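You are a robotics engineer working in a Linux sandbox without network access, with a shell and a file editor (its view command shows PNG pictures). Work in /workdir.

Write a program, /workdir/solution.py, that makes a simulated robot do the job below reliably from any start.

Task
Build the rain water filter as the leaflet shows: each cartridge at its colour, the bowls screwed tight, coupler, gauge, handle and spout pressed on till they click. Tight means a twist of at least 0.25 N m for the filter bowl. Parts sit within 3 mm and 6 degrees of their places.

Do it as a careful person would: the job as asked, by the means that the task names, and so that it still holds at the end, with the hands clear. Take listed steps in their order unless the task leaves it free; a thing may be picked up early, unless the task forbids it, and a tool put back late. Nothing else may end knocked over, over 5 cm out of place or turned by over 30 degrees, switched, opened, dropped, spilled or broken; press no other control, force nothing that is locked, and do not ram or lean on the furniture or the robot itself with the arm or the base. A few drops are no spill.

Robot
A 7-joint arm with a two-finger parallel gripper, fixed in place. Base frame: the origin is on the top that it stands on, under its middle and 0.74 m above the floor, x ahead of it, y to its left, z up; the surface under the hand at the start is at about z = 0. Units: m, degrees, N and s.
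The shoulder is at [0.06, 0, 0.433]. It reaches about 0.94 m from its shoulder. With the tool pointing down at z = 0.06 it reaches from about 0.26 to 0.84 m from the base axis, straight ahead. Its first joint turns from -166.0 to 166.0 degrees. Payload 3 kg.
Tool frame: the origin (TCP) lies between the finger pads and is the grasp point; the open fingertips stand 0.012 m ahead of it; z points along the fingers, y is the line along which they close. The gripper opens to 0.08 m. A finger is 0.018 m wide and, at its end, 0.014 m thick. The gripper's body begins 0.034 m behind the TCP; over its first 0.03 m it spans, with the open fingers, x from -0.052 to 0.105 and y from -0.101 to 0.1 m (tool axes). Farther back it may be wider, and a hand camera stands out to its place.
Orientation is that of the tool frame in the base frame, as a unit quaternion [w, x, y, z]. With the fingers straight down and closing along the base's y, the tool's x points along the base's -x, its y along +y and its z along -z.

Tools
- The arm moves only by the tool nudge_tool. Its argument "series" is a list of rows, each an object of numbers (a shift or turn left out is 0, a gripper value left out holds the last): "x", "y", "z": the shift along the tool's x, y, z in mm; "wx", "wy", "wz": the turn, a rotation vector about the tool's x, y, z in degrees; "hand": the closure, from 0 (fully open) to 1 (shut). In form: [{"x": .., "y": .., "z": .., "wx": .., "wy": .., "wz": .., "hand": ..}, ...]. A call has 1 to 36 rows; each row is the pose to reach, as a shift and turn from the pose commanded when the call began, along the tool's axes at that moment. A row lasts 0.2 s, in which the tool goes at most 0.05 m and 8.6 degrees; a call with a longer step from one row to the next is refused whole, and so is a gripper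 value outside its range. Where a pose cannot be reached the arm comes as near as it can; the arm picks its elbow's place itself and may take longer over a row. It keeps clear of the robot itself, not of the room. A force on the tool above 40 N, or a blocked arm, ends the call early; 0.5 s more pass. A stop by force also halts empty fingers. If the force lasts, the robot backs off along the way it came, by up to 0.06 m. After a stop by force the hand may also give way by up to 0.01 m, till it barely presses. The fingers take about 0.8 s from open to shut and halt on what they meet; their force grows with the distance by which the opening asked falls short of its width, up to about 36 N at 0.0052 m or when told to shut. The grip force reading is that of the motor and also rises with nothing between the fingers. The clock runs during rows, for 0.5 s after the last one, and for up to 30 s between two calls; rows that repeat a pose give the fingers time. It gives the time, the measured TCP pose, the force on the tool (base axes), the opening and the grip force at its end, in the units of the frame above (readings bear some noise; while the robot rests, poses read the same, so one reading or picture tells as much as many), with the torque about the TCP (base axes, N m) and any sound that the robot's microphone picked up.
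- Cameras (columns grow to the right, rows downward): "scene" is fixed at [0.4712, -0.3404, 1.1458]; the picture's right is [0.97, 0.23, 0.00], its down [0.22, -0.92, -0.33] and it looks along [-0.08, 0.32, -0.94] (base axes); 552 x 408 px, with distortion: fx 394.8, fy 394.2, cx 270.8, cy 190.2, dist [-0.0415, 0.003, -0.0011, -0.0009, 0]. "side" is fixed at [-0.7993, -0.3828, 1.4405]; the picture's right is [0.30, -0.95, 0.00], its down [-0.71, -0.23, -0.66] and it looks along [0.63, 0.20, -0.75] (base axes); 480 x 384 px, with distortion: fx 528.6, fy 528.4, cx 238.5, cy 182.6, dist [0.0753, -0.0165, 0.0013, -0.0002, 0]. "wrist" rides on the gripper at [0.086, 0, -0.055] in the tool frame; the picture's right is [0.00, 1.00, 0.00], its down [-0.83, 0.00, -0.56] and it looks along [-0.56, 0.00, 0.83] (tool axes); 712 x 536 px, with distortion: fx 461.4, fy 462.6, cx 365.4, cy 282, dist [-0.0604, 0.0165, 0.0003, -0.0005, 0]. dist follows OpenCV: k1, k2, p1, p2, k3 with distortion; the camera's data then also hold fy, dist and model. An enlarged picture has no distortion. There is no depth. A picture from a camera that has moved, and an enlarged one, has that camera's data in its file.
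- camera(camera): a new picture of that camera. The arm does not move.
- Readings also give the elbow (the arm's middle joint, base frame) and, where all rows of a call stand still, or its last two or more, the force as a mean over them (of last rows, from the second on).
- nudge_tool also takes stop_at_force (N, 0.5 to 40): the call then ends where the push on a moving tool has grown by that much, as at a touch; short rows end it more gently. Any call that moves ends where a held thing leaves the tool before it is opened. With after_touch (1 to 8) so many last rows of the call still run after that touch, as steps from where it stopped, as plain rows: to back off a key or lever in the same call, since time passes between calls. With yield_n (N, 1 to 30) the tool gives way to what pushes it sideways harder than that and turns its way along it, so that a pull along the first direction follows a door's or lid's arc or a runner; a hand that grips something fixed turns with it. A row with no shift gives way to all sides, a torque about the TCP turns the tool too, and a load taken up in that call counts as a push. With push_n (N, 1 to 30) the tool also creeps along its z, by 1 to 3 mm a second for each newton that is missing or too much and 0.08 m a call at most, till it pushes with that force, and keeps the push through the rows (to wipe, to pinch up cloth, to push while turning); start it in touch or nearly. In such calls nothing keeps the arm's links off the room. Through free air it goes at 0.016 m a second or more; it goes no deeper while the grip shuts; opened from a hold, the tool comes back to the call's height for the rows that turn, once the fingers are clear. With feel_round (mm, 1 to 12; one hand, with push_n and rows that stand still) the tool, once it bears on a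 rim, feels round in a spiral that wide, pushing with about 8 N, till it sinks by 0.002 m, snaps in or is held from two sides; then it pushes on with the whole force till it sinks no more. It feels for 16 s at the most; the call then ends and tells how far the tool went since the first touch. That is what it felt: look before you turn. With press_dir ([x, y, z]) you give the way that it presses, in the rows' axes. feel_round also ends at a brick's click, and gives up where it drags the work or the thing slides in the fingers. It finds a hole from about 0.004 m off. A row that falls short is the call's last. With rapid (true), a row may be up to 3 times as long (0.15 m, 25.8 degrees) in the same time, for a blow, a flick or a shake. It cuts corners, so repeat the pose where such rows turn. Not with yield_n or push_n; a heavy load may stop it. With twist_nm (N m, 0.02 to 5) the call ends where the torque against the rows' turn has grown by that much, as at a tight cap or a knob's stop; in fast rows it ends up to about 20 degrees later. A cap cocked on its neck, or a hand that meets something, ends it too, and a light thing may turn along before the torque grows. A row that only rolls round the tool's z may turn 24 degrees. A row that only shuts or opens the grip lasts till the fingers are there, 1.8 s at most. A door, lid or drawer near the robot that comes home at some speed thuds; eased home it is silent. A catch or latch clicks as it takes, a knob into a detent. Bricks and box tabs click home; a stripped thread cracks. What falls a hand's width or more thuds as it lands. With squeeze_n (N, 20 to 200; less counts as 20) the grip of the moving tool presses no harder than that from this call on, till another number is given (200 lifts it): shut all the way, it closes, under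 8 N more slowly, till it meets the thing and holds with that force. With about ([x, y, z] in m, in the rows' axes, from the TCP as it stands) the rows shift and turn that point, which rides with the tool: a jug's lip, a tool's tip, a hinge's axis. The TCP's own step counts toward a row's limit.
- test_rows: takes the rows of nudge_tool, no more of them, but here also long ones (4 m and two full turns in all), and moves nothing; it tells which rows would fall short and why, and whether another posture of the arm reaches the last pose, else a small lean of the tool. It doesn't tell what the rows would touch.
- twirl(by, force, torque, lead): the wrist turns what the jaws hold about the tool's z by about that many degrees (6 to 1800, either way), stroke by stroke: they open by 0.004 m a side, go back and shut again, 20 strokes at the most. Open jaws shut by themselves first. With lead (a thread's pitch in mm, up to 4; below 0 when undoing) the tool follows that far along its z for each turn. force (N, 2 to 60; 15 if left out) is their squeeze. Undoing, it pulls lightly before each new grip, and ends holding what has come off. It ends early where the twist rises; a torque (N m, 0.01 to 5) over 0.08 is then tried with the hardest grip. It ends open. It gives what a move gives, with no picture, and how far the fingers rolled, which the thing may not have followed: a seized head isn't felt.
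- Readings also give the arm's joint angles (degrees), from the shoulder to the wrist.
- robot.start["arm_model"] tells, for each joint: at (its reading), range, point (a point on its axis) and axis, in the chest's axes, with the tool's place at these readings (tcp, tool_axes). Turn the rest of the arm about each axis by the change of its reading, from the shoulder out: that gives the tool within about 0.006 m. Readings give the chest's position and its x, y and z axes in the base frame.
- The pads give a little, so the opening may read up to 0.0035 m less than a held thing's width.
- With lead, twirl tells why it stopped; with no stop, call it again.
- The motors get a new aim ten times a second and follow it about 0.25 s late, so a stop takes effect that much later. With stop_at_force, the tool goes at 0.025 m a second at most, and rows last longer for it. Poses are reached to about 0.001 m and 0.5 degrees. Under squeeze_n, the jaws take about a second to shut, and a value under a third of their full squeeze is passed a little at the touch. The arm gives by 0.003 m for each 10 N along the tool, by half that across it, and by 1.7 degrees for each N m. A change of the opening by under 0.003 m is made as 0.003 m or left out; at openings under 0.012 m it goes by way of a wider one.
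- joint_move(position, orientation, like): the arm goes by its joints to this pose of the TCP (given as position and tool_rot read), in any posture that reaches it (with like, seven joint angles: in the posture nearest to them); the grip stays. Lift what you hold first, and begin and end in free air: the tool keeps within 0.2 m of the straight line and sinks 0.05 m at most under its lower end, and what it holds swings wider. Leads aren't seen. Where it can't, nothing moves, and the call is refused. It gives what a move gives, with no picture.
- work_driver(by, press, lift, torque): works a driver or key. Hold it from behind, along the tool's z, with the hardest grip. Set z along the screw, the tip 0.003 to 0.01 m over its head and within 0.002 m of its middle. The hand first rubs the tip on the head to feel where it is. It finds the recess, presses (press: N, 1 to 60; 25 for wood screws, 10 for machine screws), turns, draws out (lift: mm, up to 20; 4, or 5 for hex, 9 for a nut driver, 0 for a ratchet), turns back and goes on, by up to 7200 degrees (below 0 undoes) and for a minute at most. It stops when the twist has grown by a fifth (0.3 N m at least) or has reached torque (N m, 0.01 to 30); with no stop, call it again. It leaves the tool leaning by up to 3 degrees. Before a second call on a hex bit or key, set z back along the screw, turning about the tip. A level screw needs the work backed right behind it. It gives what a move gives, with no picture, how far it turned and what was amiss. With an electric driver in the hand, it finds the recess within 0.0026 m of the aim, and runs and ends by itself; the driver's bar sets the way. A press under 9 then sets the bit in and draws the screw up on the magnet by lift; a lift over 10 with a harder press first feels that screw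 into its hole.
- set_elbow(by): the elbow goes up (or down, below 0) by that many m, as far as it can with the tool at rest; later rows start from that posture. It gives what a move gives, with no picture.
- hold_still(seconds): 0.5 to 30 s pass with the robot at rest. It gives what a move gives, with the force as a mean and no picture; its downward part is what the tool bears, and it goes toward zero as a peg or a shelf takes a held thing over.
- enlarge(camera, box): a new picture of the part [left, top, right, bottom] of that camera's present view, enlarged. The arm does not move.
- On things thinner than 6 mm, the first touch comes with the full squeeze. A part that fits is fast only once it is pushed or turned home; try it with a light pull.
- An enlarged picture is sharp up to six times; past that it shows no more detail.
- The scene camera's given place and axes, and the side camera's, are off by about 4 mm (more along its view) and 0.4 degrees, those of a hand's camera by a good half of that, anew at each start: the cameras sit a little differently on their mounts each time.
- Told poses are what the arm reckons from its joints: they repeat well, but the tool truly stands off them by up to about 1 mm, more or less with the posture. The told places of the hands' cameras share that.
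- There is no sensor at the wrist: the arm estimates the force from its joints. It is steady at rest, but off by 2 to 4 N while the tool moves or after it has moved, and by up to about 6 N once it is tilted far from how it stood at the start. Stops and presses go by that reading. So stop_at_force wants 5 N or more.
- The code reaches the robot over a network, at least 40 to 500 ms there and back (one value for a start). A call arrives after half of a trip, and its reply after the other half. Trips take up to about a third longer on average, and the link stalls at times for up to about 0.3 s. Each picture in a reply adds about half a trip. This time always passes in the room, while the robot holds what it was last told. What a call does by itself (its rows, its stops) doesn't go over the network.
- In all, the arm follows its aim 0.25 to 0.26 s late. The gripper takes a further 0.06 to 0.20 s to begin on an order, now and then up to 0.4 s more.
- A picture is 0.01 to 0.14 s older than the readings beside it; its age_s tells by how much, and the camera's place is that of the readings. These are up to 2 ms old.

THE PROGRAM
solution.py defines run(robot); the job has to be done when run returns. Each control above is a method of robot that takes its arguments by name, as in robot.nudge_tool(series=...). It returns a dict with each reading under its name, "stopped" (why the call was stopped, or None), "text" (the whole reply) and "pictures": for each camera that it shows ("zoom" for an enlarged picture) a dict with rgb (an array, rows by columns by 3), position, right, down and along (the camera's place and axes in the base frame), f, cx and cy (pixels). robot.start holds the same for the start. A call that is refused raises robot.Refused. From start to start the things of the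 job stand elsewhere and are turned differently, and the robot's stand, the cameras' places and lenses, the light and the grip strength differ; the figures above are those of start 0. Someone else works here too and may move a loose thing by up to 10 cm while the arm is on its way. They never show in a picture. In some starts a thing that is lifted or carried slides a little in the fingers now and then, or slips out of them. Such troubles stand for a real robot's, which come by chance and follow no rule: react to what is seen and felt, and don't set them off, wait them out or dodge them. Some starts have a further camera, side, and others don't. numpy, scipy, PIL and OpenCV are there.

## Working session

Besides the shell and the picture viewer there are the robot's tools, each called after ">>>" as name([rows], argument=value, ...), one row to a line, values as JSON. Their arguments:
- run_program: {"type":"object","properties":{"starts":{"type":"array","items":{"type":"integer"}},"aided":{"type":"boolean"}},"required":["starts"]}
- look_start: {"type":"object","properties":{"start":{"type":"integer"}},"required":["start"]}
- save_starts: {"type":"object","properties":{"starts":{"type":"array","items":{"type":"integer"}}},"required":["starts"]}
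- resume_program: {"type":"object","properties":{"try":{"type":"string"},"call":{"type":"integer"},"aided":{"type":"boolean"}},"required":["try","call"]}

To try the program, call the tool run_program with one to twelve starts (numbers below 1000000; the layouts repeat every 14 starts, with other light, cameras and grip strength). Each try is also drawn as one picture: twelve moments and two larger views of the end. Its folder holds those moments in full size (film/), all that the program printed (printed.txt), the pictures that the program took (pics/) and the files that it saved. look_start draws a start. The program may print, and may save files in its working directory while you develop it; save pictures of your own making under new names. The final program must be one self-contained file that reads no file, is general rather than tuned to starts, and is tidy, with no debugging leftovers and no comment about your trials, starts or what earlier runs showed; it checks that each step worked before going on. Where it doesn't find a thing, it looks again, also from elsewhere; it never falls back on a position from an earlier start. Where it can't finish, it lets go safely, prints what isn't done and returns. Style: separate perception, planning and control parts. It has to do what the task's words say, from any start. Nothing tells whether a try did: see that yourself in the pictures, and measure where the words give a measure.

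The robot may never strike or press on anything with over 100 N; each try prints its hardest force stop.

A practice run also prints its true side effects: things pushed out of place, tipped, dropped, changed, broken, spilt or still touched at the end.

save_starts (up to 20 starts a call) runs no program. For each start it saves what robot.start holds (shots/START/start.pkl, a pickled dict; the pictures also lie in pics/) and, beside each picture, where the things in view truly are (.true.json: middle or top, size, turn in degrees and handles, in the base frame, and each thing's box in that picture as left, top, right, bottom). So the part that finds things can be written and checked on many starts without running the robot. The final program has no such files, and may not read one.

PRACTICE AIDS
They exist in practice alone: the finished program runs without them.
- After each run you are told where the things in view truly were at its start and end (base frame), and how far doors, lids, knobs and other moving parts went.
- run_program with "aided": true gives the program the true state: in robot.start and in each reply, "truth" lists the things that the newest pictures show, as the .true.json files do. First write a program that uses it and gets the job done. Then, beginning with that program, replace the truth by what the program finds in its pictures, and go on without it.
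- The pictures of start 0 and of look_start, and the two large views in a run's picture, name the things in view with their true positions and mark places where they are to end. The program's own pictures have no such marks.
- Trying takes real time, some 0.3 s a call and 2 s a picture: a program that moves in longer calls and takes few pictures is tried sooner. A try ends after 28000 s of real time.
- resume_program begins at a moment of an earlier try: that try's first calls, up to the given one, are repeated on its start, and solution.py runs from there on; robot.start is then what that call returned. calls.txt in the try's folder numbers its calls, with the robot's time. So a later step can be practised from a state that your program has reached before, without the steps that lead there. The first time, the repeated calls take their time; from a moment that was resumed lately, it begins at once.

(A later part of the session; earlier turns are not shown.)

View /tmp/m.png

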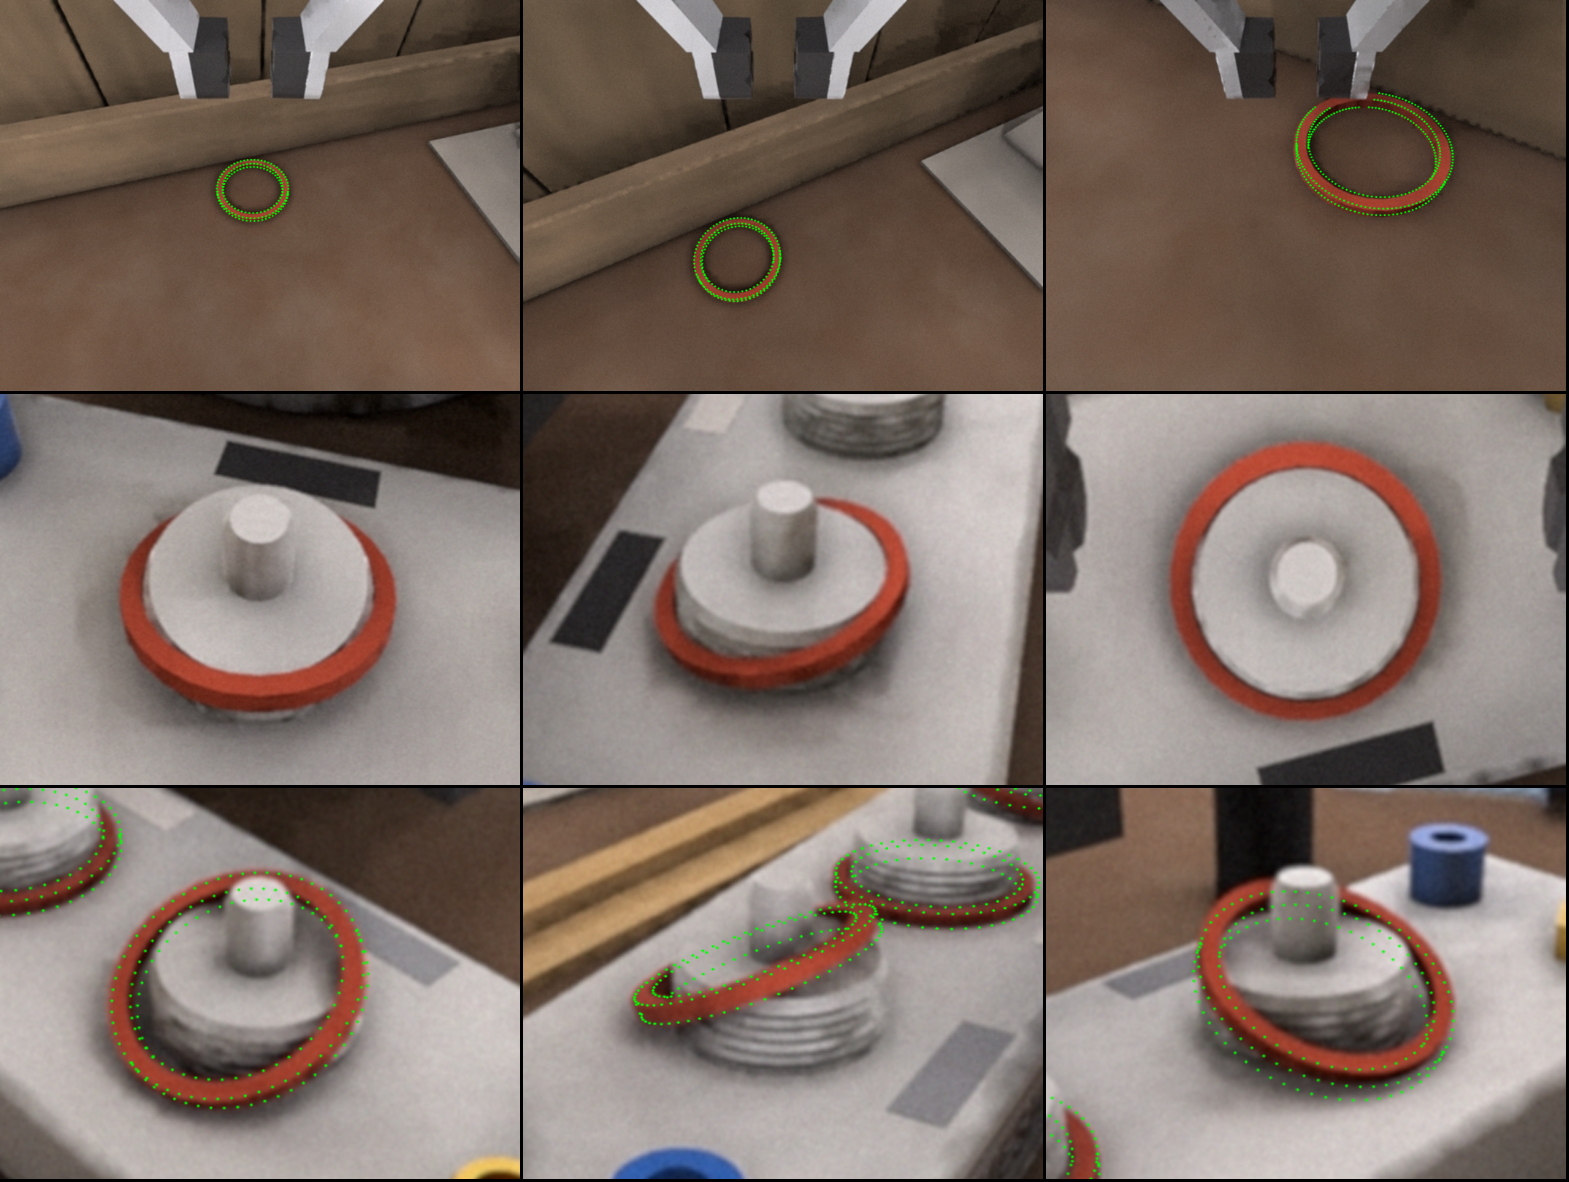

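```bash
cd /workdir && wc -l src/*.py && cat src/k_job.py
```

```text
   228 src/a_geometry.py
   224 src/b_solids.py
   219 src/c_kit.py
   115 src/d_view.py
   137 src/e_fit.py
   187 src/f_find.py
   326 src/g_scene.py
   601 src/h_plan.py
   149 src/i_hand.py
   392 src/j_work.py
   370 src/k_job.py
  2948 total
class Job(Worker):
    """Surveys the table, and builds the parts in as the leaflet orders."""

    TRIES = 12  # setbacks that one seat may have

    def __init__(self, robot):
        super().__init__(robot)
        self.labels = {}  # the shade of the colour label at each cartridge's seat
        self.begun, self.built = {}, {}  # the parts that are in their seats, and those that are known to be home
        self.felt = set()  # the seats at which the part was felt or heard to go home
        self.setbacks = collections.Counter()

    def rise(self, angle, radius=0.5, height=0.78):
        """Takes the camera high over the table at a bearing, where it looks straight down."""
        out = heading(angle)
        eye = self.arm.shoulder * (1, 1, 0) + radius * out + height * Z
        camera = Pose(eye, np.column_stack([np.cross(out, Z), -out, -Z]))
        posture, cost = self.planner().best_posture([camera @ CAMERA.inverse()])
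        if cost >= 2.0:
            raise Setback("the arm cannot get up there")
        self.go(posture)

    def sweep(self, bearings=(-105, -70, -35, 0, 35, 70, 105), **circuit):
        """Views from high up, all round the robot's front."""
        views = []
        for angle in sorted(bearings, reverse=self.hand.q[0] > 0):
            with contextlib.suppress(Setback):
                self.rise(angle, **circuit)
                views.append(self.look())
        return views

    def views_of(self, points, distance):
        """Views of some points, each from another side."""
        views = []
        for point in points:
            view = self.look_at(point, distance, [view.pose for view in views])
            views += [view] if view else []
        return views

    def survey(self):
        self.hand.call("nudge_tool", series=self.hand.rows(self.hand.way([self.hand.tool.shifted(0.12 * Z)], 0.03)))
        views = self.sweep()
        self.cast = colour_cast(views)
        for view in views:
            view.adjust(self.mount, self.cast)
        if not self.scene.find_furniture(views):
            views += self.sweep((-120, -85, -50, -15, 15, 50, 85, 120), radius=0.42, height=0.7)
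            if not self.scene.find_furniture(views):
                raise Setback("the manifold, the rack, the block of fittings or the leaflet is not to be seen")
        near = self.views_of([self.scene.manifold.pose((x, 0, DECK)) for x in (0.1, -0.1, 0.05, -0.05, 0.0)], 0.3)
        near += self.views_of([self.scene.of(HOLDER)[0].centre] * 2, 0.33)
        self.mount = self.scene.calibrate(near, views)
        self.labels = dict(zip(CARTRIDGE_SEATS, self.scene.label_shades(near)))
        self.scene.find_parts(views + near)
        self.search()

    def confirm(self):
        """Looks from near by at the parts that far views have left in doubt, and drops those that are not there."""
        for part in [thing for thing in self.scene.things if thing.doubtful]:
            view = self.look_at(part.centre, 0.27, part.seen_from[-3:]) if part.doubtful else None
            part.seen_from += [view.pose] if view else []
            for thing in [thing for thing in self.scene.things if view and thing.doubtful]:
                if thing is part or (self.scene.in_sight(view.pose, thing) and view.pixel_size(thing.centre) < 0.0008):
                    self.scene.confirm(view, thing)

    def search_about(self, place, distances):
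        views = []
        for distance in distances:
            view = self.look_at(place, distance, [view.pose for view in views]) if self.scene.missing() else None
            if view:
                views.append(view)
                self.scene.refresh(views)
        self.confirm()

    def search(self):
        """Looks for the parts that are missing: about where they were lost, then from high up, then place by place."""
        if self.surprised:
            self.surprised = False
            self.scene.refresh(self.sweep())
        if self.held and self.scene.missing():
            self.set_aside()
        self.confirm()
        while self.scene.lost_at:
            self.search_about(self.scene.lost_at.pop(), (0.36, 0.42))
        if self.scene.missing():
            self.scene.refresh(self.sweep())
            self.confirm()
        places = np.array([self.arm.shoulder * (1, 1, 0) + radius * heading(angle)
                           for radius, step in ((0.25, 45), (0.5, 30), (0.75, 22)) for angle in range(-135, 136, step)])
        for place in places[self.scene.on_table(places, 0.0)]:
            self.search_about(place, (0.42,))

    def place_of(self, seat):
        place = self.scene.manifold.pose @ seat.pose
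        return swivelled(SPOUT, place) if seat.kind is SPOUT else place

    def goal_of(self, seat):
        """The pose in which a part is let go at its seat."""
        return self.place_of(seat).shifted(Z * seat.proud)

    def locator(self, seat, pose):
        """What tells from views where a pose at a seat lies."""
        under = self.built[CARTRIDGE_SEATS[PLUG_SEATS.index(seat)]] if seat.kind is PLUG else self.scene.manifold
        return lambda views: self.scene.correction(views, under, pose.p, self.held) @ pose

    def part_for(self, seat):
        """The loose part for a seat: the cartridge of its colour, or else the one that is nearest."""
        if seat.kind in self.scene.missing() or self.surprised:
            self.search()
        elif not self.held:
            self.confirm()
        loose = [thing for thing in self.scene.of(seat.kind) if not thing.fixed]
        if not loose or (seat.kind is CARTRIDGE and CARTRIDGE in self.scene.missing()):
            raise Setback("it is not to be found")
        if seat.kind is CARTRIDGE:
            seats = sorted((other for other in self.labels if other not in self.built), key=self.labels.get)
            return sorted(loose, key=lambda thing: thing.shade)[seats.index(seat)]
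        if self.held in loose:
            return self.held
        loose.sort(key=lambda thing: np.linalg.norm(thing.centre - self.place_of(seat).p))
        return loose[self.setbacks[seat] // 3 % len(loose)]

    def set_aside(self):
        """Puts the held part on the table; after many setbacks with it, by touch alone."""
        station = self.planner().put_down(self.grasp)
        if station is None:
            raise Setback("there is no way to put it down")
        if self.strikes > 3:
            self.go(station.posture)
            self.lay_down()
        else:
            self.put_down(station)

    def draw_out(self, part, seat):
        """Draws a small part that the hand cannot get at into the open; tells whether there was a way to."""
        for rake in [rake for rake in self.scene.of(COUPLER) if not rake.fixed and part.kind in (PLUG, STRAINER)]:
            transfer = self.planner(part).raking(self.goal_of(seat), rake)
            if transfer:
                self.pick(rake, transfer.pick)
                self.rake(part, transfer.place)
                self.set_aside()
                return True
        return False

    def move_away(self, part, point, limit):
        """Moves a loose part away from a point, if that costs less than a limit; tells whether it has."""
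        transfer = self.planner(part).out_of_the_way(point, limit)
        if transfer:
            self.pick(part, transfer.pick)
            self.put_down(transfer.place)
        return transfer is not None

    def push_out(self, part, seat=None):
        """Pushes a part that the hand cannot take into the open; tells whether there was a way to."""
        station = self.planner(part).pushing(seat and self.goal_of(seat))
        if station:
            self.push(part, station)
        return station is not None

    def make_room(self, part, seat):
        """Moves away one of the loose parts that keep the hand from another; tells whether there was one."""
        def free_without(others):
            planner = Planner(self.arm, self.scene, part, self.shunned, others)
            return planner.next_transfer(self.goal_of(seat))[0] or planner.pushing(self.goal_of(seat))

        near = [other for other in self.scene.things if other.kind in PARTS and not other.fixed and other is not part
                and np.linalg.norm(other.centre - part.centre) < 0.14 + other.kind.shape.size]
        if not (near and free_without(near)):
            return False
        for other in sorted(near, key=lambda other: -np.linalg.norm((other.centre - part.centre)[:2])):
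            fewer = [one for one in near if one is not other]
            near = fewer if fewer and free_without(fewer) else near
        return any(self.move_away(other, part.centre, 10.0) for other in near)

    def hemmed_in(self):
        """The small parts that would be hard to get at when their turn comes, each with a seat; outer ones first."""
        found = []
        for seat, before in ((PLUG_SEATS[1], CARTRIDGE_SEATS), (STRAINER_SEAT, BOWL_SEATS)):
            later = self.scene.with_things([Thing(other.kind, self.place_of(other), True) for other in before])
            found += [(part, seat) for part in self.scene.of(seat.kind)
                      if Planner(self.arm, later, part).next_transfer(self.goal_of(seat))[1] > 5.0]
        return sorted(found, key=lambda pair: -np.linalg.norm((pair[0].centre - self.arm.shoulder)[:2]))

    def clear_pockets(self):
        """Moves the parts that are hemmed in to the open table, while the manifold is still bare."""
        moved = []
        for _ in range(8):
            if self.held:
                self.set_aside()
            self.search()
            found = [(part, seat) for part, seat in self.hemmed_in() if part not in moved]
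            part = next((part for part, _ in found if self.move_away(part, part.centre, 6.0)), None)
            moved.append(part)
            if part is None and not any(self.draw_out(*pair) for pair in found):
                break

    def bring(self, seat):
        """Gets the part for a seat into the fingers, by way of the table if need be; returns the seat's station."""
        goal = self.goal_of(seat)
        for _ in range(5):
            part = self.part_for(seat)
            if self.held:
                fit = self.held is part and self.grasp.inserts
                station = fit and self.planner().reach([self.grasp], part.kind.alike(goal))
                if station and station.cost < 7 and self.strikes % 4 < 3:
                    return station
                self.set_aside()
                continue
            transfer, _ = self.planner(part).next_transfer(goal)
            if transfer:
                self.pick(part, transfer.pick)
                if np.linalg.norm(transfer.place.pose.p - goal.p) < 1e-6:
                    return transfer.place
                self.put_down(transfer.place)
            elif not (self.push_out(part, seat) or self.make_room(part, seat) or self.draw_out(part, seat)
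                      or self.push_out(part)):
                part.doubtful = True
                del self.shunned[:len(self.shunned) // 2 + 1]
                raise Setback("the hand cannot get at it")
        raise Setback("it does not come upright")

    def is_home(self, seat):
        """Whether the part in a seat was felt or heard to go home and is seen there; it is lost if it is not seen."""
        part, place, views, heights = self.begun[seat], self.place_of(seat), [], []
        for attempt in range(3):
            elsewhere = attempt or seat.clicks
            views.append(elsewhere and self.look_at(part.centre, 0.24, [view.pose for view in views]) or self.look())
            height = self.scene.height_at(views[-1], part, place, seat.depth)
            heights += [] if height is None else [max(height, 0.0)]
            if heights and (min(heights) < seat.seen_within or seat not in self.felt):
                break
        if not heights:
            self.scene.lose(part, part.centre)
            raise Setback("it is not at its seat")
        part.pose = place.shifted(Z * min(heights))
        return seat in self.felt and min(heights) < seat.seen_within

    def set_in(self, seat):
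        """Brings a part to its seat; tells whether that has made it fast, as far as the hand can feel or hear."""
        station = self.bring(seat)
        part, locate = self.held, self.locator(seat, self.goal_of(seat))
        try:
            if seat.kind is SEAL:
                self.hang_seal(station, locate)
                return False
            return self.insert(seat, station, locate) and seat.kind is not BOWL
        finally:
            if self.held is None and part in self.scene.things:
                part.pose, part.fixed, self.begun[seat] = self.goal_of(seat), True, part

    def make_fast(self, seat):
        """Presses or screws home the part that sits in a seat; tells whether the hand felt or heard it get there."""
        part, place = self.begun[seat], self.place_of(seat)
        planner = self.planner(part)
        if seat.kind is SEAL:
            station = planner.reach(SEAL_PRESSES, SEAL.alike(place))
        elif seat.kind is BOWL:
            station = planner.screwing(place)
        else:
            station = planner.reach([grasp for grasp in grasps(part.kind) if grasp.inserts], part.kind.alike(part.pose))
        if station is None:
            raise Setback("the hand cannot get at it in its seat")
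        locate = self.locator(seat, station.pose)
        self.shunned.append(station.posture)
        if seat.kind is SEAL:
            return self.press_seal(seat, station, locate)
        return self.screw(station, locate) if seat.kind is BOWL else self.press_again(seat, part, station, locate)

    def note_seated(self):
        """Counts the loose parts that have come to sit in a seat of theirs as set in."""
        for seat, part in itertools.product(self.open_step(), self.scene.things):
            if part.kind is seat.kind and not part.fixed and part is not self.held and seat not in self.begun:
                place = self.place_of(seat)
                pose = part.kind.nearest(part.pose, place)
                off = pose.p - place.p
                centred = np.linalg.norm(off[:2]) < (0.01 if part.kind is BOWL else 0.005)
                if centred and abs(off[2]) < seat.depth + 0.02 and pose.axis[2] > 0.98:
                    part.pose, part.fixed, self.begun[seat] = pose, True, part

    def build(self, seat):
        """Builds a part in at a seat. One that will not go home is taken out and set in anew."""
        if self.begun.get(seat) not in self.scene.things:
            self.begun.pop(seat, None)
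            self.felt.discard(seat)
        if seat not in self.begun and (seat.kind in self.scene.missing() or self.surprised):
            self.search()
        self.note_seated()
        if seat in self.begun and seat not in self.felt and seat.kind is not SEAL and self.setbacks[seat] % 3 == 2:
            self.begun.pop(seat).fixed = False
        if seat not in self.begun and self.set_in(seat):
            self.felt.add(seat)
        if not self.is_home(seat):
            if self.held:
                self.set_aside()
            if self.make_fast(seat):
                self.felt.add(seat)
            if not self.is_home(seat):
                raise Setback("it is not yet home")
        self.built[seat] = self.begun.pop(seat)
        self.built[seat].pose = self.place_of(seat)

    def open_seats(self):
        return [seat for step in LEAFLET for seat in step if seat not in self.built]

    def open_step(self):
        """The seats that are still open in the leaflet's first step that has any."""
        step = next(step for step in LEAFLET if any(seat not in self.built for seat in step))
        return [seat for seat in step if seat not in self.built]

    def next_seat(self):
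        """The seat to do now: of the bosses, those near the robot first. One with many setbacks has to wait."""
        seats = self.open_step()
        if seats[0].kind in (SEAL, CARTRIDGE, PLUG, BOWL):
            seats.sort(key=lambda seat: np.linalg.norm((self.place_of(seat).p - self.arm.shoulder)[:2]))
        return min(seats, key=lambda seat: self.setbacks[seat] // 5)

    def attempt(self, name, action, *arguments):
        """Tries a step; after a setback the hand is back in free air."""
        try:
            action(*arguments)
            return True
        except Setback as setback:
            print(f"{name}: {setback}")
            self.strikes += 1
            with contextlib.suppress(Setback):
                self.retreat()
                self.check_hold()
            return False

    def build_all(self):
        """Builds till no seat is open or one has had too many setbacks; tells whether all are done."""
        while self.open_seats():
            seat = self.next_seat()
            if self.attempt(seat.name, self.build, seat):
                self.shunned.clear()
            else:
                self.setbacks[seat] += 1
                if self.setbacks[seat] >= self.TRIES:
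                    return False
        return True

    def work(self):
        """Surveys and builds. In the end the fittings, which later steps may have knocked, are checked once more."""
        if not self.labels:
            if not any(self.attempt("survey", self.survey) for _ in range(3)):
                return
            any(self.attempt("clearing", self.clear_pockets) for _ in range(4))
        if self.build_all():
            self.begun = {seat: self.built.pop(seat) for seat in list(self.built) if seat.clicks}
            self.build_all()

    def finish(self):
        """Puts down what is still held, leaves the hand clear, and tells what is not done."""
        for _ in range(3):
            if self.held:
                self.attempt("putting down", self.set_aside)
        if self.held:
            self.attempt("letting go", self.lay_down)
        self.attempt("withdrawing", self.retreat)
        self.attempt("withdrawing", self.rise, 0.0)
        undone = [seat.name for seat in self.open_seats()]
        print("Not done: " + ", ".join(undone) if undone else "The filter is built.")


def run(robot):
    job = Job(robot)
    try:
        job.work()
    finally:
        job.finish()
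```

```bash
cd /workdir && cat src/j_work.py
```

```text
class Worker:
    """Looks at things, and picks, carries and places one part at a time."""

    def __init__(self, robot):
        self.hand, self.arm, self.scene = Hand(robot), Arm(robot.start), Scene()
        self.mount, self.cast = Pose(), (0.05, -0.005)
        self.held, self.grasp = None, None  # the part in the fingers, and how it sits there
        self.strikes = 0  # the setbacks since the fingers last shut on something
        self.way_back = []  # tool poses that lead back to free air
        self.shunned = []  # postures that have failed
        self.surprised = False  # whether the arm has met something since the table was last surveyed

    def planner(self, part=None):
        return Planner(self.arm, self.scene, part or self.held, self.shunned)

    def look(self):
        """A view from where the hand is, in which the fingers and what they hold hide what is behind them."""
        jaws = fingers(round(1000 * self.hand.gap)), self.hand.tool
        view = View(self.hand.picture(), self.mount, self.cast, [jaws])
        if self.held:
            self.held.pose = self.hand.tool @ self.grasp.pose.inverse()
            view.hand.append(self.held.body)
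        return view

    def carried(self):
        """Points of the hand and of what it holds, in the tool's frame; also of that part should it slide down."""
        if not self.held:
            return hand_points()
        points = self.grasp.pose.inverse()(self.held.kind.shape.points(0.012))
        return np.concatenate([hand_points(), points, points[::2] - sag(self.held.kind) * self.hand.tool.R[2]])

    def go(self, posture):
        """Goes through free air to a posture."""
        planner, arrived = self.planner(), False
        try:
            for attempt in range(3):
                stops = planner.route(self.hand.q, posture, self.carried(), direct=attempt == 0)
                arrived = stops is not None and all(self.hand.swing(self.arm, stop) for stop in stops)
                if arrived or stops is None:
                    break
        except Bump:
            self.check_hold(True)
            self.way_back, self.surprised = [self.hand.tool.shifted(0.05 * Z)], True
            self.shunned.append(posture)
            self.retreat()
            raise
        self.check_hold()
        if not arrived:
            self.shunned.append(posture)
            raise Setback("no way there")

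    def look_at(self, point, distance, seen_from=()):
        """A view of a point from about a distance, unlike those from some earlier camera poses; or None."""
        for reach in (1.0, 1.25, 1.6):
            posture = self.planner().viewpoint(point, reach * distance, self.hand.q, self.carried(), seen_from)
            if posture is not None:
                with contextlib.suppress(Setback):
                    self.go(posture)
                    return self.look()
        return None

    def enter(self, station):
        """Goes to the top of a station, and makes sure that the arm can get down from there."""
        self.go(station.posture)
        self.way_back = [station.top]
        if not self.hand.can_follow(station.above if self.held else station.aside, station.tool, *station.work):
            self.shunned.append(station.posture)
            raise Setback("the arm cannot get down there")

    def advance(self, *poses):
        """Moves among the things, where nothing should be met."""
        arrived = self.hand.move(*poses)
        self.check_hold()
        if not arrived:
            self.shunned.append(self.hand.q)
            raise Setback("something is in the way")

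    def retreat(self):
        """Goes back to free air. A part that holds the hand back is let go."""
        way, start, self.way_back = self.way_back, self.hand.tool, []
        if not way or self.hand.move(*way, guard=25.0, length=0.012):
            return
        up = self.hand.tool.shifted(Z * max(way[-1].p[2] - self.hand.tool.p[2], 0.02))
        if not self.hand.move(up, guard=25.0) and self.held and self.hand.tool.p[2] < start.p[2] + 0.008:
            self.check_hold()
            self.let_go()
            self.way_back = [self.hand.tool.ahead(-0.02), up]
            self.retreat()
            raise Setback("it is held fast")

    def check_hold(self, stopped=False):
        """Makes sure that the held part is still there. After a stop the fingers get the time to close on nothing."""
        if self.held and stopped:
            self.hand.call("hold_still", seconds=1.0)
        if self.held and self.hand.gap < 0.4 * self.grasp.width:
            part, self.held = self.held, None
            self.scene.lose(part, self.hand.tool.p * (1, 1, 0))
            raise Setback("it has slipped out of the fingers")

    def sight(self, part, station, views):
        """The station for the part as some views show it, the newest last."""
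        views = [view for view in views if self.scene.shows(view, part)]
        if not views:
            return station
        pose = self.scene.find_again(views, part, len(views) == 1)
        if pose is None:
            self.scene.lose(part, part.centre)
            raise Setback("it is not where it was")
        part.pose = pose
        pose = part.kind.nearest(pose, station.pose)
        distance, angle = pose.gap_to(station.pose)
        tool, grasp = pose @ station.grasp.pose, station.grasp
        if distance > 0.012 or angle > 12 or (distance > 0.002 and np.isinf(self.planner(part).hand_costs(
                tool.R[None], tool.p[None], grasp.opening, min(grasp.slack, PICK_SLACK))[0])):
            raise Setback("it lies otherwise than it seemed")
        return station.at(pose)

    def grip(self, part, station):
        """Shuts the fingers on the part, which they centre between them."""
        grasp = station.grasp
        self.hand.shut()
        if not 0.7 * grasp.width - 0.001 < self.hand.gap < grasp.width + 0.003:
            gap = self.hand.gap
            self.hand.open_to(grasp.opening)
            self.shunned.append(self.hand.q)
            raise Setback(f"the fingers closed to {1000 * gap:.0f} mm")
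        off = station.tool.inverse()(self.hand.tool.p)
        self.held, self.grasp, self.strikes = part, grasp.moved_to(grasp.pose @ Pose(off * (1, 0, 1))), 0

    def pick(self, part, station):
        """Takes the part and lifts it to free air."""
        grasp = station.grasp
        self.hand.open_to(grasp.opening)
        if not any(self.scene.in_sight(pose @ CAMERA, part) for pose in (station.top, station.aside.shifted(0.04 * Z))):
            view = self.look_at(part.centre, 0.25)
            station = self.sight(part, station, [view] if view else [])
        self.enter(station)
        first = self.look()
        station = self.sight(part, station, [first])
        tips = station.aside(fingers(round(1000 * grasp.opening)).corners)[:, 2].min()
        clear = np.clip(part.pose(part.kind.shape.corners)[:, 2].max() + 0.012 - tips, 0.03, station.rise)
        self.advance(station.top, station.aside.shifted(clear * Z))
        station = self.sight(part, station, [first, self.look()])
        self.way_back = [station.aside, station.top]
        if grasp.slack:
            self.advance(station.aside.shifted(clear * Z), station.tool.shifted(0.005 * Z))
            if not self.hand.move(station.tool.shifted(-0.0005 * Z), guard=Hand.TOUCH, length=0.001):
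                self.hand.shift(0.0003 * Z)
        else:
            self.advance(station.aside.shifted(clear * Z), station.aside, station.tool)
        self.grip(part, station)
        self.scene.note_socket(part)
        part.fixed, self.way_back = False, [station.above, station.top]
        self.hand.move(station.tool.shifted(0.022 * Z), guard=32.0)
        self.retreat()
        self.check_hold()

    def look_at_held(self):
        """A view, from which the held part's place in the fingers is brought up to date."""
        view, tool, part = self.look(), self.hand.tool, self.held
        view.hand.pop()
        fit = fit_held(view, part, tool)
        if fit.support > Scene.LIKELY:
            part.pose = fit.pose
            self.grasp = self.grasp.moved_to(fit.pose.inverse() @ tool)
        view.hand.append(part.body)
        return view

    def hover(self, station, height, locate):
        """Brings the held part to a height over its goal, which views locate; returns the station as corrected."""
        self.enter(station)
        views, planned = [], station
        for attempt in range(5):
            views.append(self.look_at_held())
            goal = self.held.kind.nearest(locate(views[-2:]), planned.pose)
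            station = planned.at(goal, self.grasp.in_line_with(planned.grasp, self.held.kind))
            distance, angle = station.tool.gap_to(planned.tool)
            if distance > 0.015 or angle > 10:
                raise Setback("it has shifted in the fingers")
            aim = station.tool.shifted(Z * min(height, station.rise))
            self.way_back = [station.above, station.top]
            distance, angle = self.hand.tool.gap_to(aim)
            self.advance(*[station.above] * (attempt == 0), aim)
            if attempt and distance < 0.0015 and angle < 1.2:
                break
        return station

    def let_go(self, opening=None):
        part, self.held = self.held, None
        part.pose = self.hand.tool @ self.grasp.pose.inverse()
        self.hand.open_to(opening or self.grasp.opening)

    def release(self, station, opening=None):
        """Lets go of the held part where it is, and goes back to free air without catching it."""
        part = self.held
        self.let_go(opening)
        caught = not self.grasp.slack and catches(self.hand.tool(open_hand(self.hand.gap)), *part.body)
        aside = self.hand.tool.ahead(-max(station.back, BACK_OFF * caught))
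        self.way_back = [aside, aside.shifted(Z * station.rise)]
        self.retreat()
        if self.hand.heard("pop"):
            self.scene.lose(part, part.centre * (1, 1, 0))
            raise Setback("it has been pulled out again")

    def lower(self, station, height, locate):
        """Lowers the held part from a height over its goal till it touches.

        Returns the station as corrected, the force in free air, and how far the part may have slid down unseen:
        of a bowl, the camera sees little but the sides.
        """
        unseen = (self.held.kind is BOWL) * abs(station.pose.axis[2]) * sag(BOWL)
        station = self.hover(station, height + unseen, locate)
        free = self.hand.force
        self.hand.sounds.clear()
        self.hand.move(station.tool.shifted(-0.003 * Z), guard=Hand.TOUCH, length=0.001 + unseen / 40)
        self.check_hold()
        return station, free, unseen

    def put_down(self, station):
        """Sets the held part on the table, or into its hole. One that touches early has to be looked for afterwards."""
        part, depth = self.held, max(self.scene.level(station.pose.p[None])[0] - station.pose.p[2], 0.0)
        station, free, unseen = self.lower(station, depth + 0.015, lambda views: station.pose)
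        if depth > 0.008 and self.hand.tool.p[2] > station.tool.p[2] + 0.006:
            self.hand.feel_for_hole()
        self.hand.relax(free)
        early = self.hand.tool.p[2] - station.tool.p[2]
        if early > 0.006 + (depth < 0.008) * sag(part.kind):
            self.surprised = True
            raise Setback("the place for it is taken")
        self.release(station)
        part.pose = station.pose
        if part.kind.leans(part.pose) or early > 0.006 + unseen:
            self.scene.lose(part, part.centre)

    def lay_down(self):
        """Lowers the held part right where the hand is, till it meets something, and lets it go."""
        part, start = self.held, self.hand.tool
        self.way_back = [start]
        self.hand.move(start.shifted(-Z * start.p[2]), guard=Hand.TOUCH)
        self.let_go()
        self.scene.lose(part, part.centre * (1, 1, 0))
        self.retreat()

    def rake(self, part, station):
        """Cages a small part in the bore of the held coupler and draws it along the station's work."""
        def locate(views):
            fit = self.scene.fit_resting(views, part.kind, part.pose, (part, self.held))
            part.pose = fit.pose if fit.support > Scene.SURE else part.pose
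            return station.pose.shifted(part.centre - centre)

        centre = part.centre
        entry = self.hover(station, 0.0, locate)
        way = [entry.tool.shifted(pose.p - station.tool.p) for pose in station.work]
        way_in, way_out = way[:len(way) // 2], way[len(way) // 2:]
        for pose in way_in:
            self.way_back.insert(0, self.hand.tool)
            self.advance(pose)
        if not self.hand.move(way_out[0], guard=Hand.TOUCH, length=0.001):
            way_out = [pose.shifted(Z * (self.hand.tool.p[2] + 0.0005 - pose.p[2])) for pose in way_out]
        self.hand.move(*way_out[1:], length=0.004)
        drawn = (self.hand.tool.p - way_out[0].p) * (1, 1, 0)
        part.pose, part.doubtful = part.pose.shifted(drawn - RAKE_PLAY * unit(drawn)), True
        left = way_in[:int(np.argmin([pose.gap_to(self.hand.tool)[0] for pose in way_out[::-1]]))]
        self.way_back = [self.hand.tool.shifted(Z * (RAKE_ABOVE + RAKE_BELOW)), *left[::-1], entry.tool, entry.above]
        self.retreat()
        self.check_hold()

    def push(self, part, station):
        """Pushes a loose part along the station's work with the shut fingers. It has to be looked for afterwards."""
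        self.hand.open_to(0.0)
        self.enter(station)
        self.way_back = [station.aside, station.top]
        self.advance(station.aside.shifted(0.01 * Z))
        self.hand.move(station.aside, station.tool, guard=Hand.TOUCH, length=0.002)
        self.hand.move(*station.work[-1:], length=0.004)
        self.scene.lose(part, self.hand.tool.p * (1, 1, 0))
        back = self.hand.tool.shifted(0.006 * unit(station.tool.p - station.work[-1].p))
        self.way_back = [back, back.shifted(Z * station.rise)]
        self.retreat()

    def come_to(self, station, kind, locate, height=0.0):
        """Brings the open hand to a height over a station at the manifold; returns the station as corrected."""
        self.hand.open_to(station.grasp.opening)
        self.enter(station)
        station = station.at(kind.nearest(locate([self.look()]), station.pose))
        self.way_back = [station.aside, station.top]
        self.advance(station.top, station.aside.shifted(height * Z), station.tool.shifted(height * Z))
        return station

    def clicked(self):
        return self.hand.heard("snap", "click")

    def drive_home(self, seat, home, free):
        """Presses till the tool is at a height, with a click if the seat has one; tells whether that came about."""
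        done = False
        for push in seat.pushes:
            if not done:
                self.hand.press(free, push, home - 0.006, lambda: self.clicked() and self.hand.tool.p[2] < home + 0.001)
                done = self.clicked() if seat.clicks else self.hand.tool.p[2] < home + 0.002
        self.hand.relax(free)
        return done

    def misses(self, seat, station, free, entered):
        """Feels for the seat with the held part; tells whether that has stayed outside. A bowl is judged by feel."""
        sank = self.hand.feel_for_hole()
        if seat.kind is not BOWL:
            self.hand.press(free, 0.8 * seat.pushes[0], entered, self.clicked)
        self.check_hold()
        high = self.hand.tool.p[2] > entered + 0.0005
        if self.clicked() or seat.kind is BOWL:
            return high and not (sank or self.clicked())
        self.look_at_held()
        off = self.held.pose.p - station.pose.p
        return (high and off[2] > seat.depth - seat.proud - 0.002) or np.linalg.norm(off[:2]) > 0.005

    def insert(self, seat, station, locate):
        """Sets the held part into its seat and presses it home; tells whether it is felt or heard to be there."""
        depth = seat.depth - seat.proud
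        station, free, _ = self.lower(station, depth + 0.008, locate)
        hand, home = self.hand, station.tool.p[2]
        entered = home + depth - 0.0025
        if hand.tool.p[2] > entered:
            hand.press(free, min(seat.pushes[0], 10.0), entered)
        if hand.tool.p[2] > entered and not self.clicked() and self.misses(seat, station, free, entered):
            hand.relax(free)
            raise Setback("it does not go in")
        done = self.drive_home(seat, home, free)
        if seat.clicks and not done:
            raise Setback("it does not click")
        self.release(station)
        return done

    def press_again(self, seat, part, station, locate):
        """Grips a part that sits high in its seat and presses it hard; tells whether it is felt or heard to be home."""
        station = self.come_to(station, part.kind, locate)
        self.grip(part, station)
        free = self.hand.force
        self.hand.sounds.clear()
        self.hand.press(free, seat.pushes[-1], station.tool.p[2] - seat.depth, self.clicked)
        self.hand.relax(free)
        self.release(station)
        return self.clicked() or not seat.clicks

    def hang_seal(self, station, locate):
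        """Sets the held seal on top of its boss, and lets it go so that it hangs round the boss."""
        station, free, _ = self.lower(station, 0.026, locate)
        if self.hand.tool.p[2] > station.tool.p[2] + 0.005:
            raise Setback("it does not get down to the boss")
        self.hand.relax(free)
        self.release(station, 0.009)

    def press_seal(self, seat, station, locate):
        """Slides a seal down its boss with the fingertips; tells whether they got down to its seat."""
        station = self.come_to(station, SEAL, locate, seat.depth + 0.006)
        free = self.hand.force
        self.hand.move(station.tool.shifted(-0.001 * Z), guard=Hand.TOUCH, length=0.001)
        done = self.drive_home(seat, station.tool.p[2], free)
        self.way_back = [station.above, station.top]
        self.retreat()
        return done

    def tighten(self, station):
        """Turns the gripped bowl on by single degrees; tells whether it then stands against a firm twist."""
        self.hand.shut()
        for _ in range(14):
            if self.hand.twist(self.hand.tool, station.pose.p, 1.2) or np.linalg.norm(self.hand.force) > 25.0:
                self.hand.open_to(station.grasp.opening)
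                raise Setback("the twist cannot be felt in this posture")
            if self.hand.reading["torque"][2] > TIGHT:
                return True
        return False

    def screw(self, station, locate):
        """Turns a bowl down its thread with a light grip, stroke by stroke; tells whether it has come tight."""
        hand, stroke, tight = self.hand, 15 * len(station.work), False
        station = self.come_to(station, BOWL, locate)
        axle = station.pose.p
        for _ in range(1400 // stroke):
            if hand.tool.gap_to(station.tool)[0] > 0.0008:
                self.advance(station.tool)
            hand.shut(20.0)
            if abs(hand.gap - station.grasp.width) > 0.004:
                hand.open_to(station.grasp.opening)
                raise Setback("the fingers do not find the bowl")
            tight = hand.twist(station.tool, axle, stroke, THREAD_PITCH, twist_nm=0.5) and self.tighten(station)
            angle = station.tool.gap_to(hand.tool)[1]
            hand.open_to(station.grasp.opening)
            hand.twist(station.tool.turned(turn(Z, -angle), axle), axle, -angle, THREAD_PITCH)
            if tight:
                break
        self.retreat()
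        return tight
```

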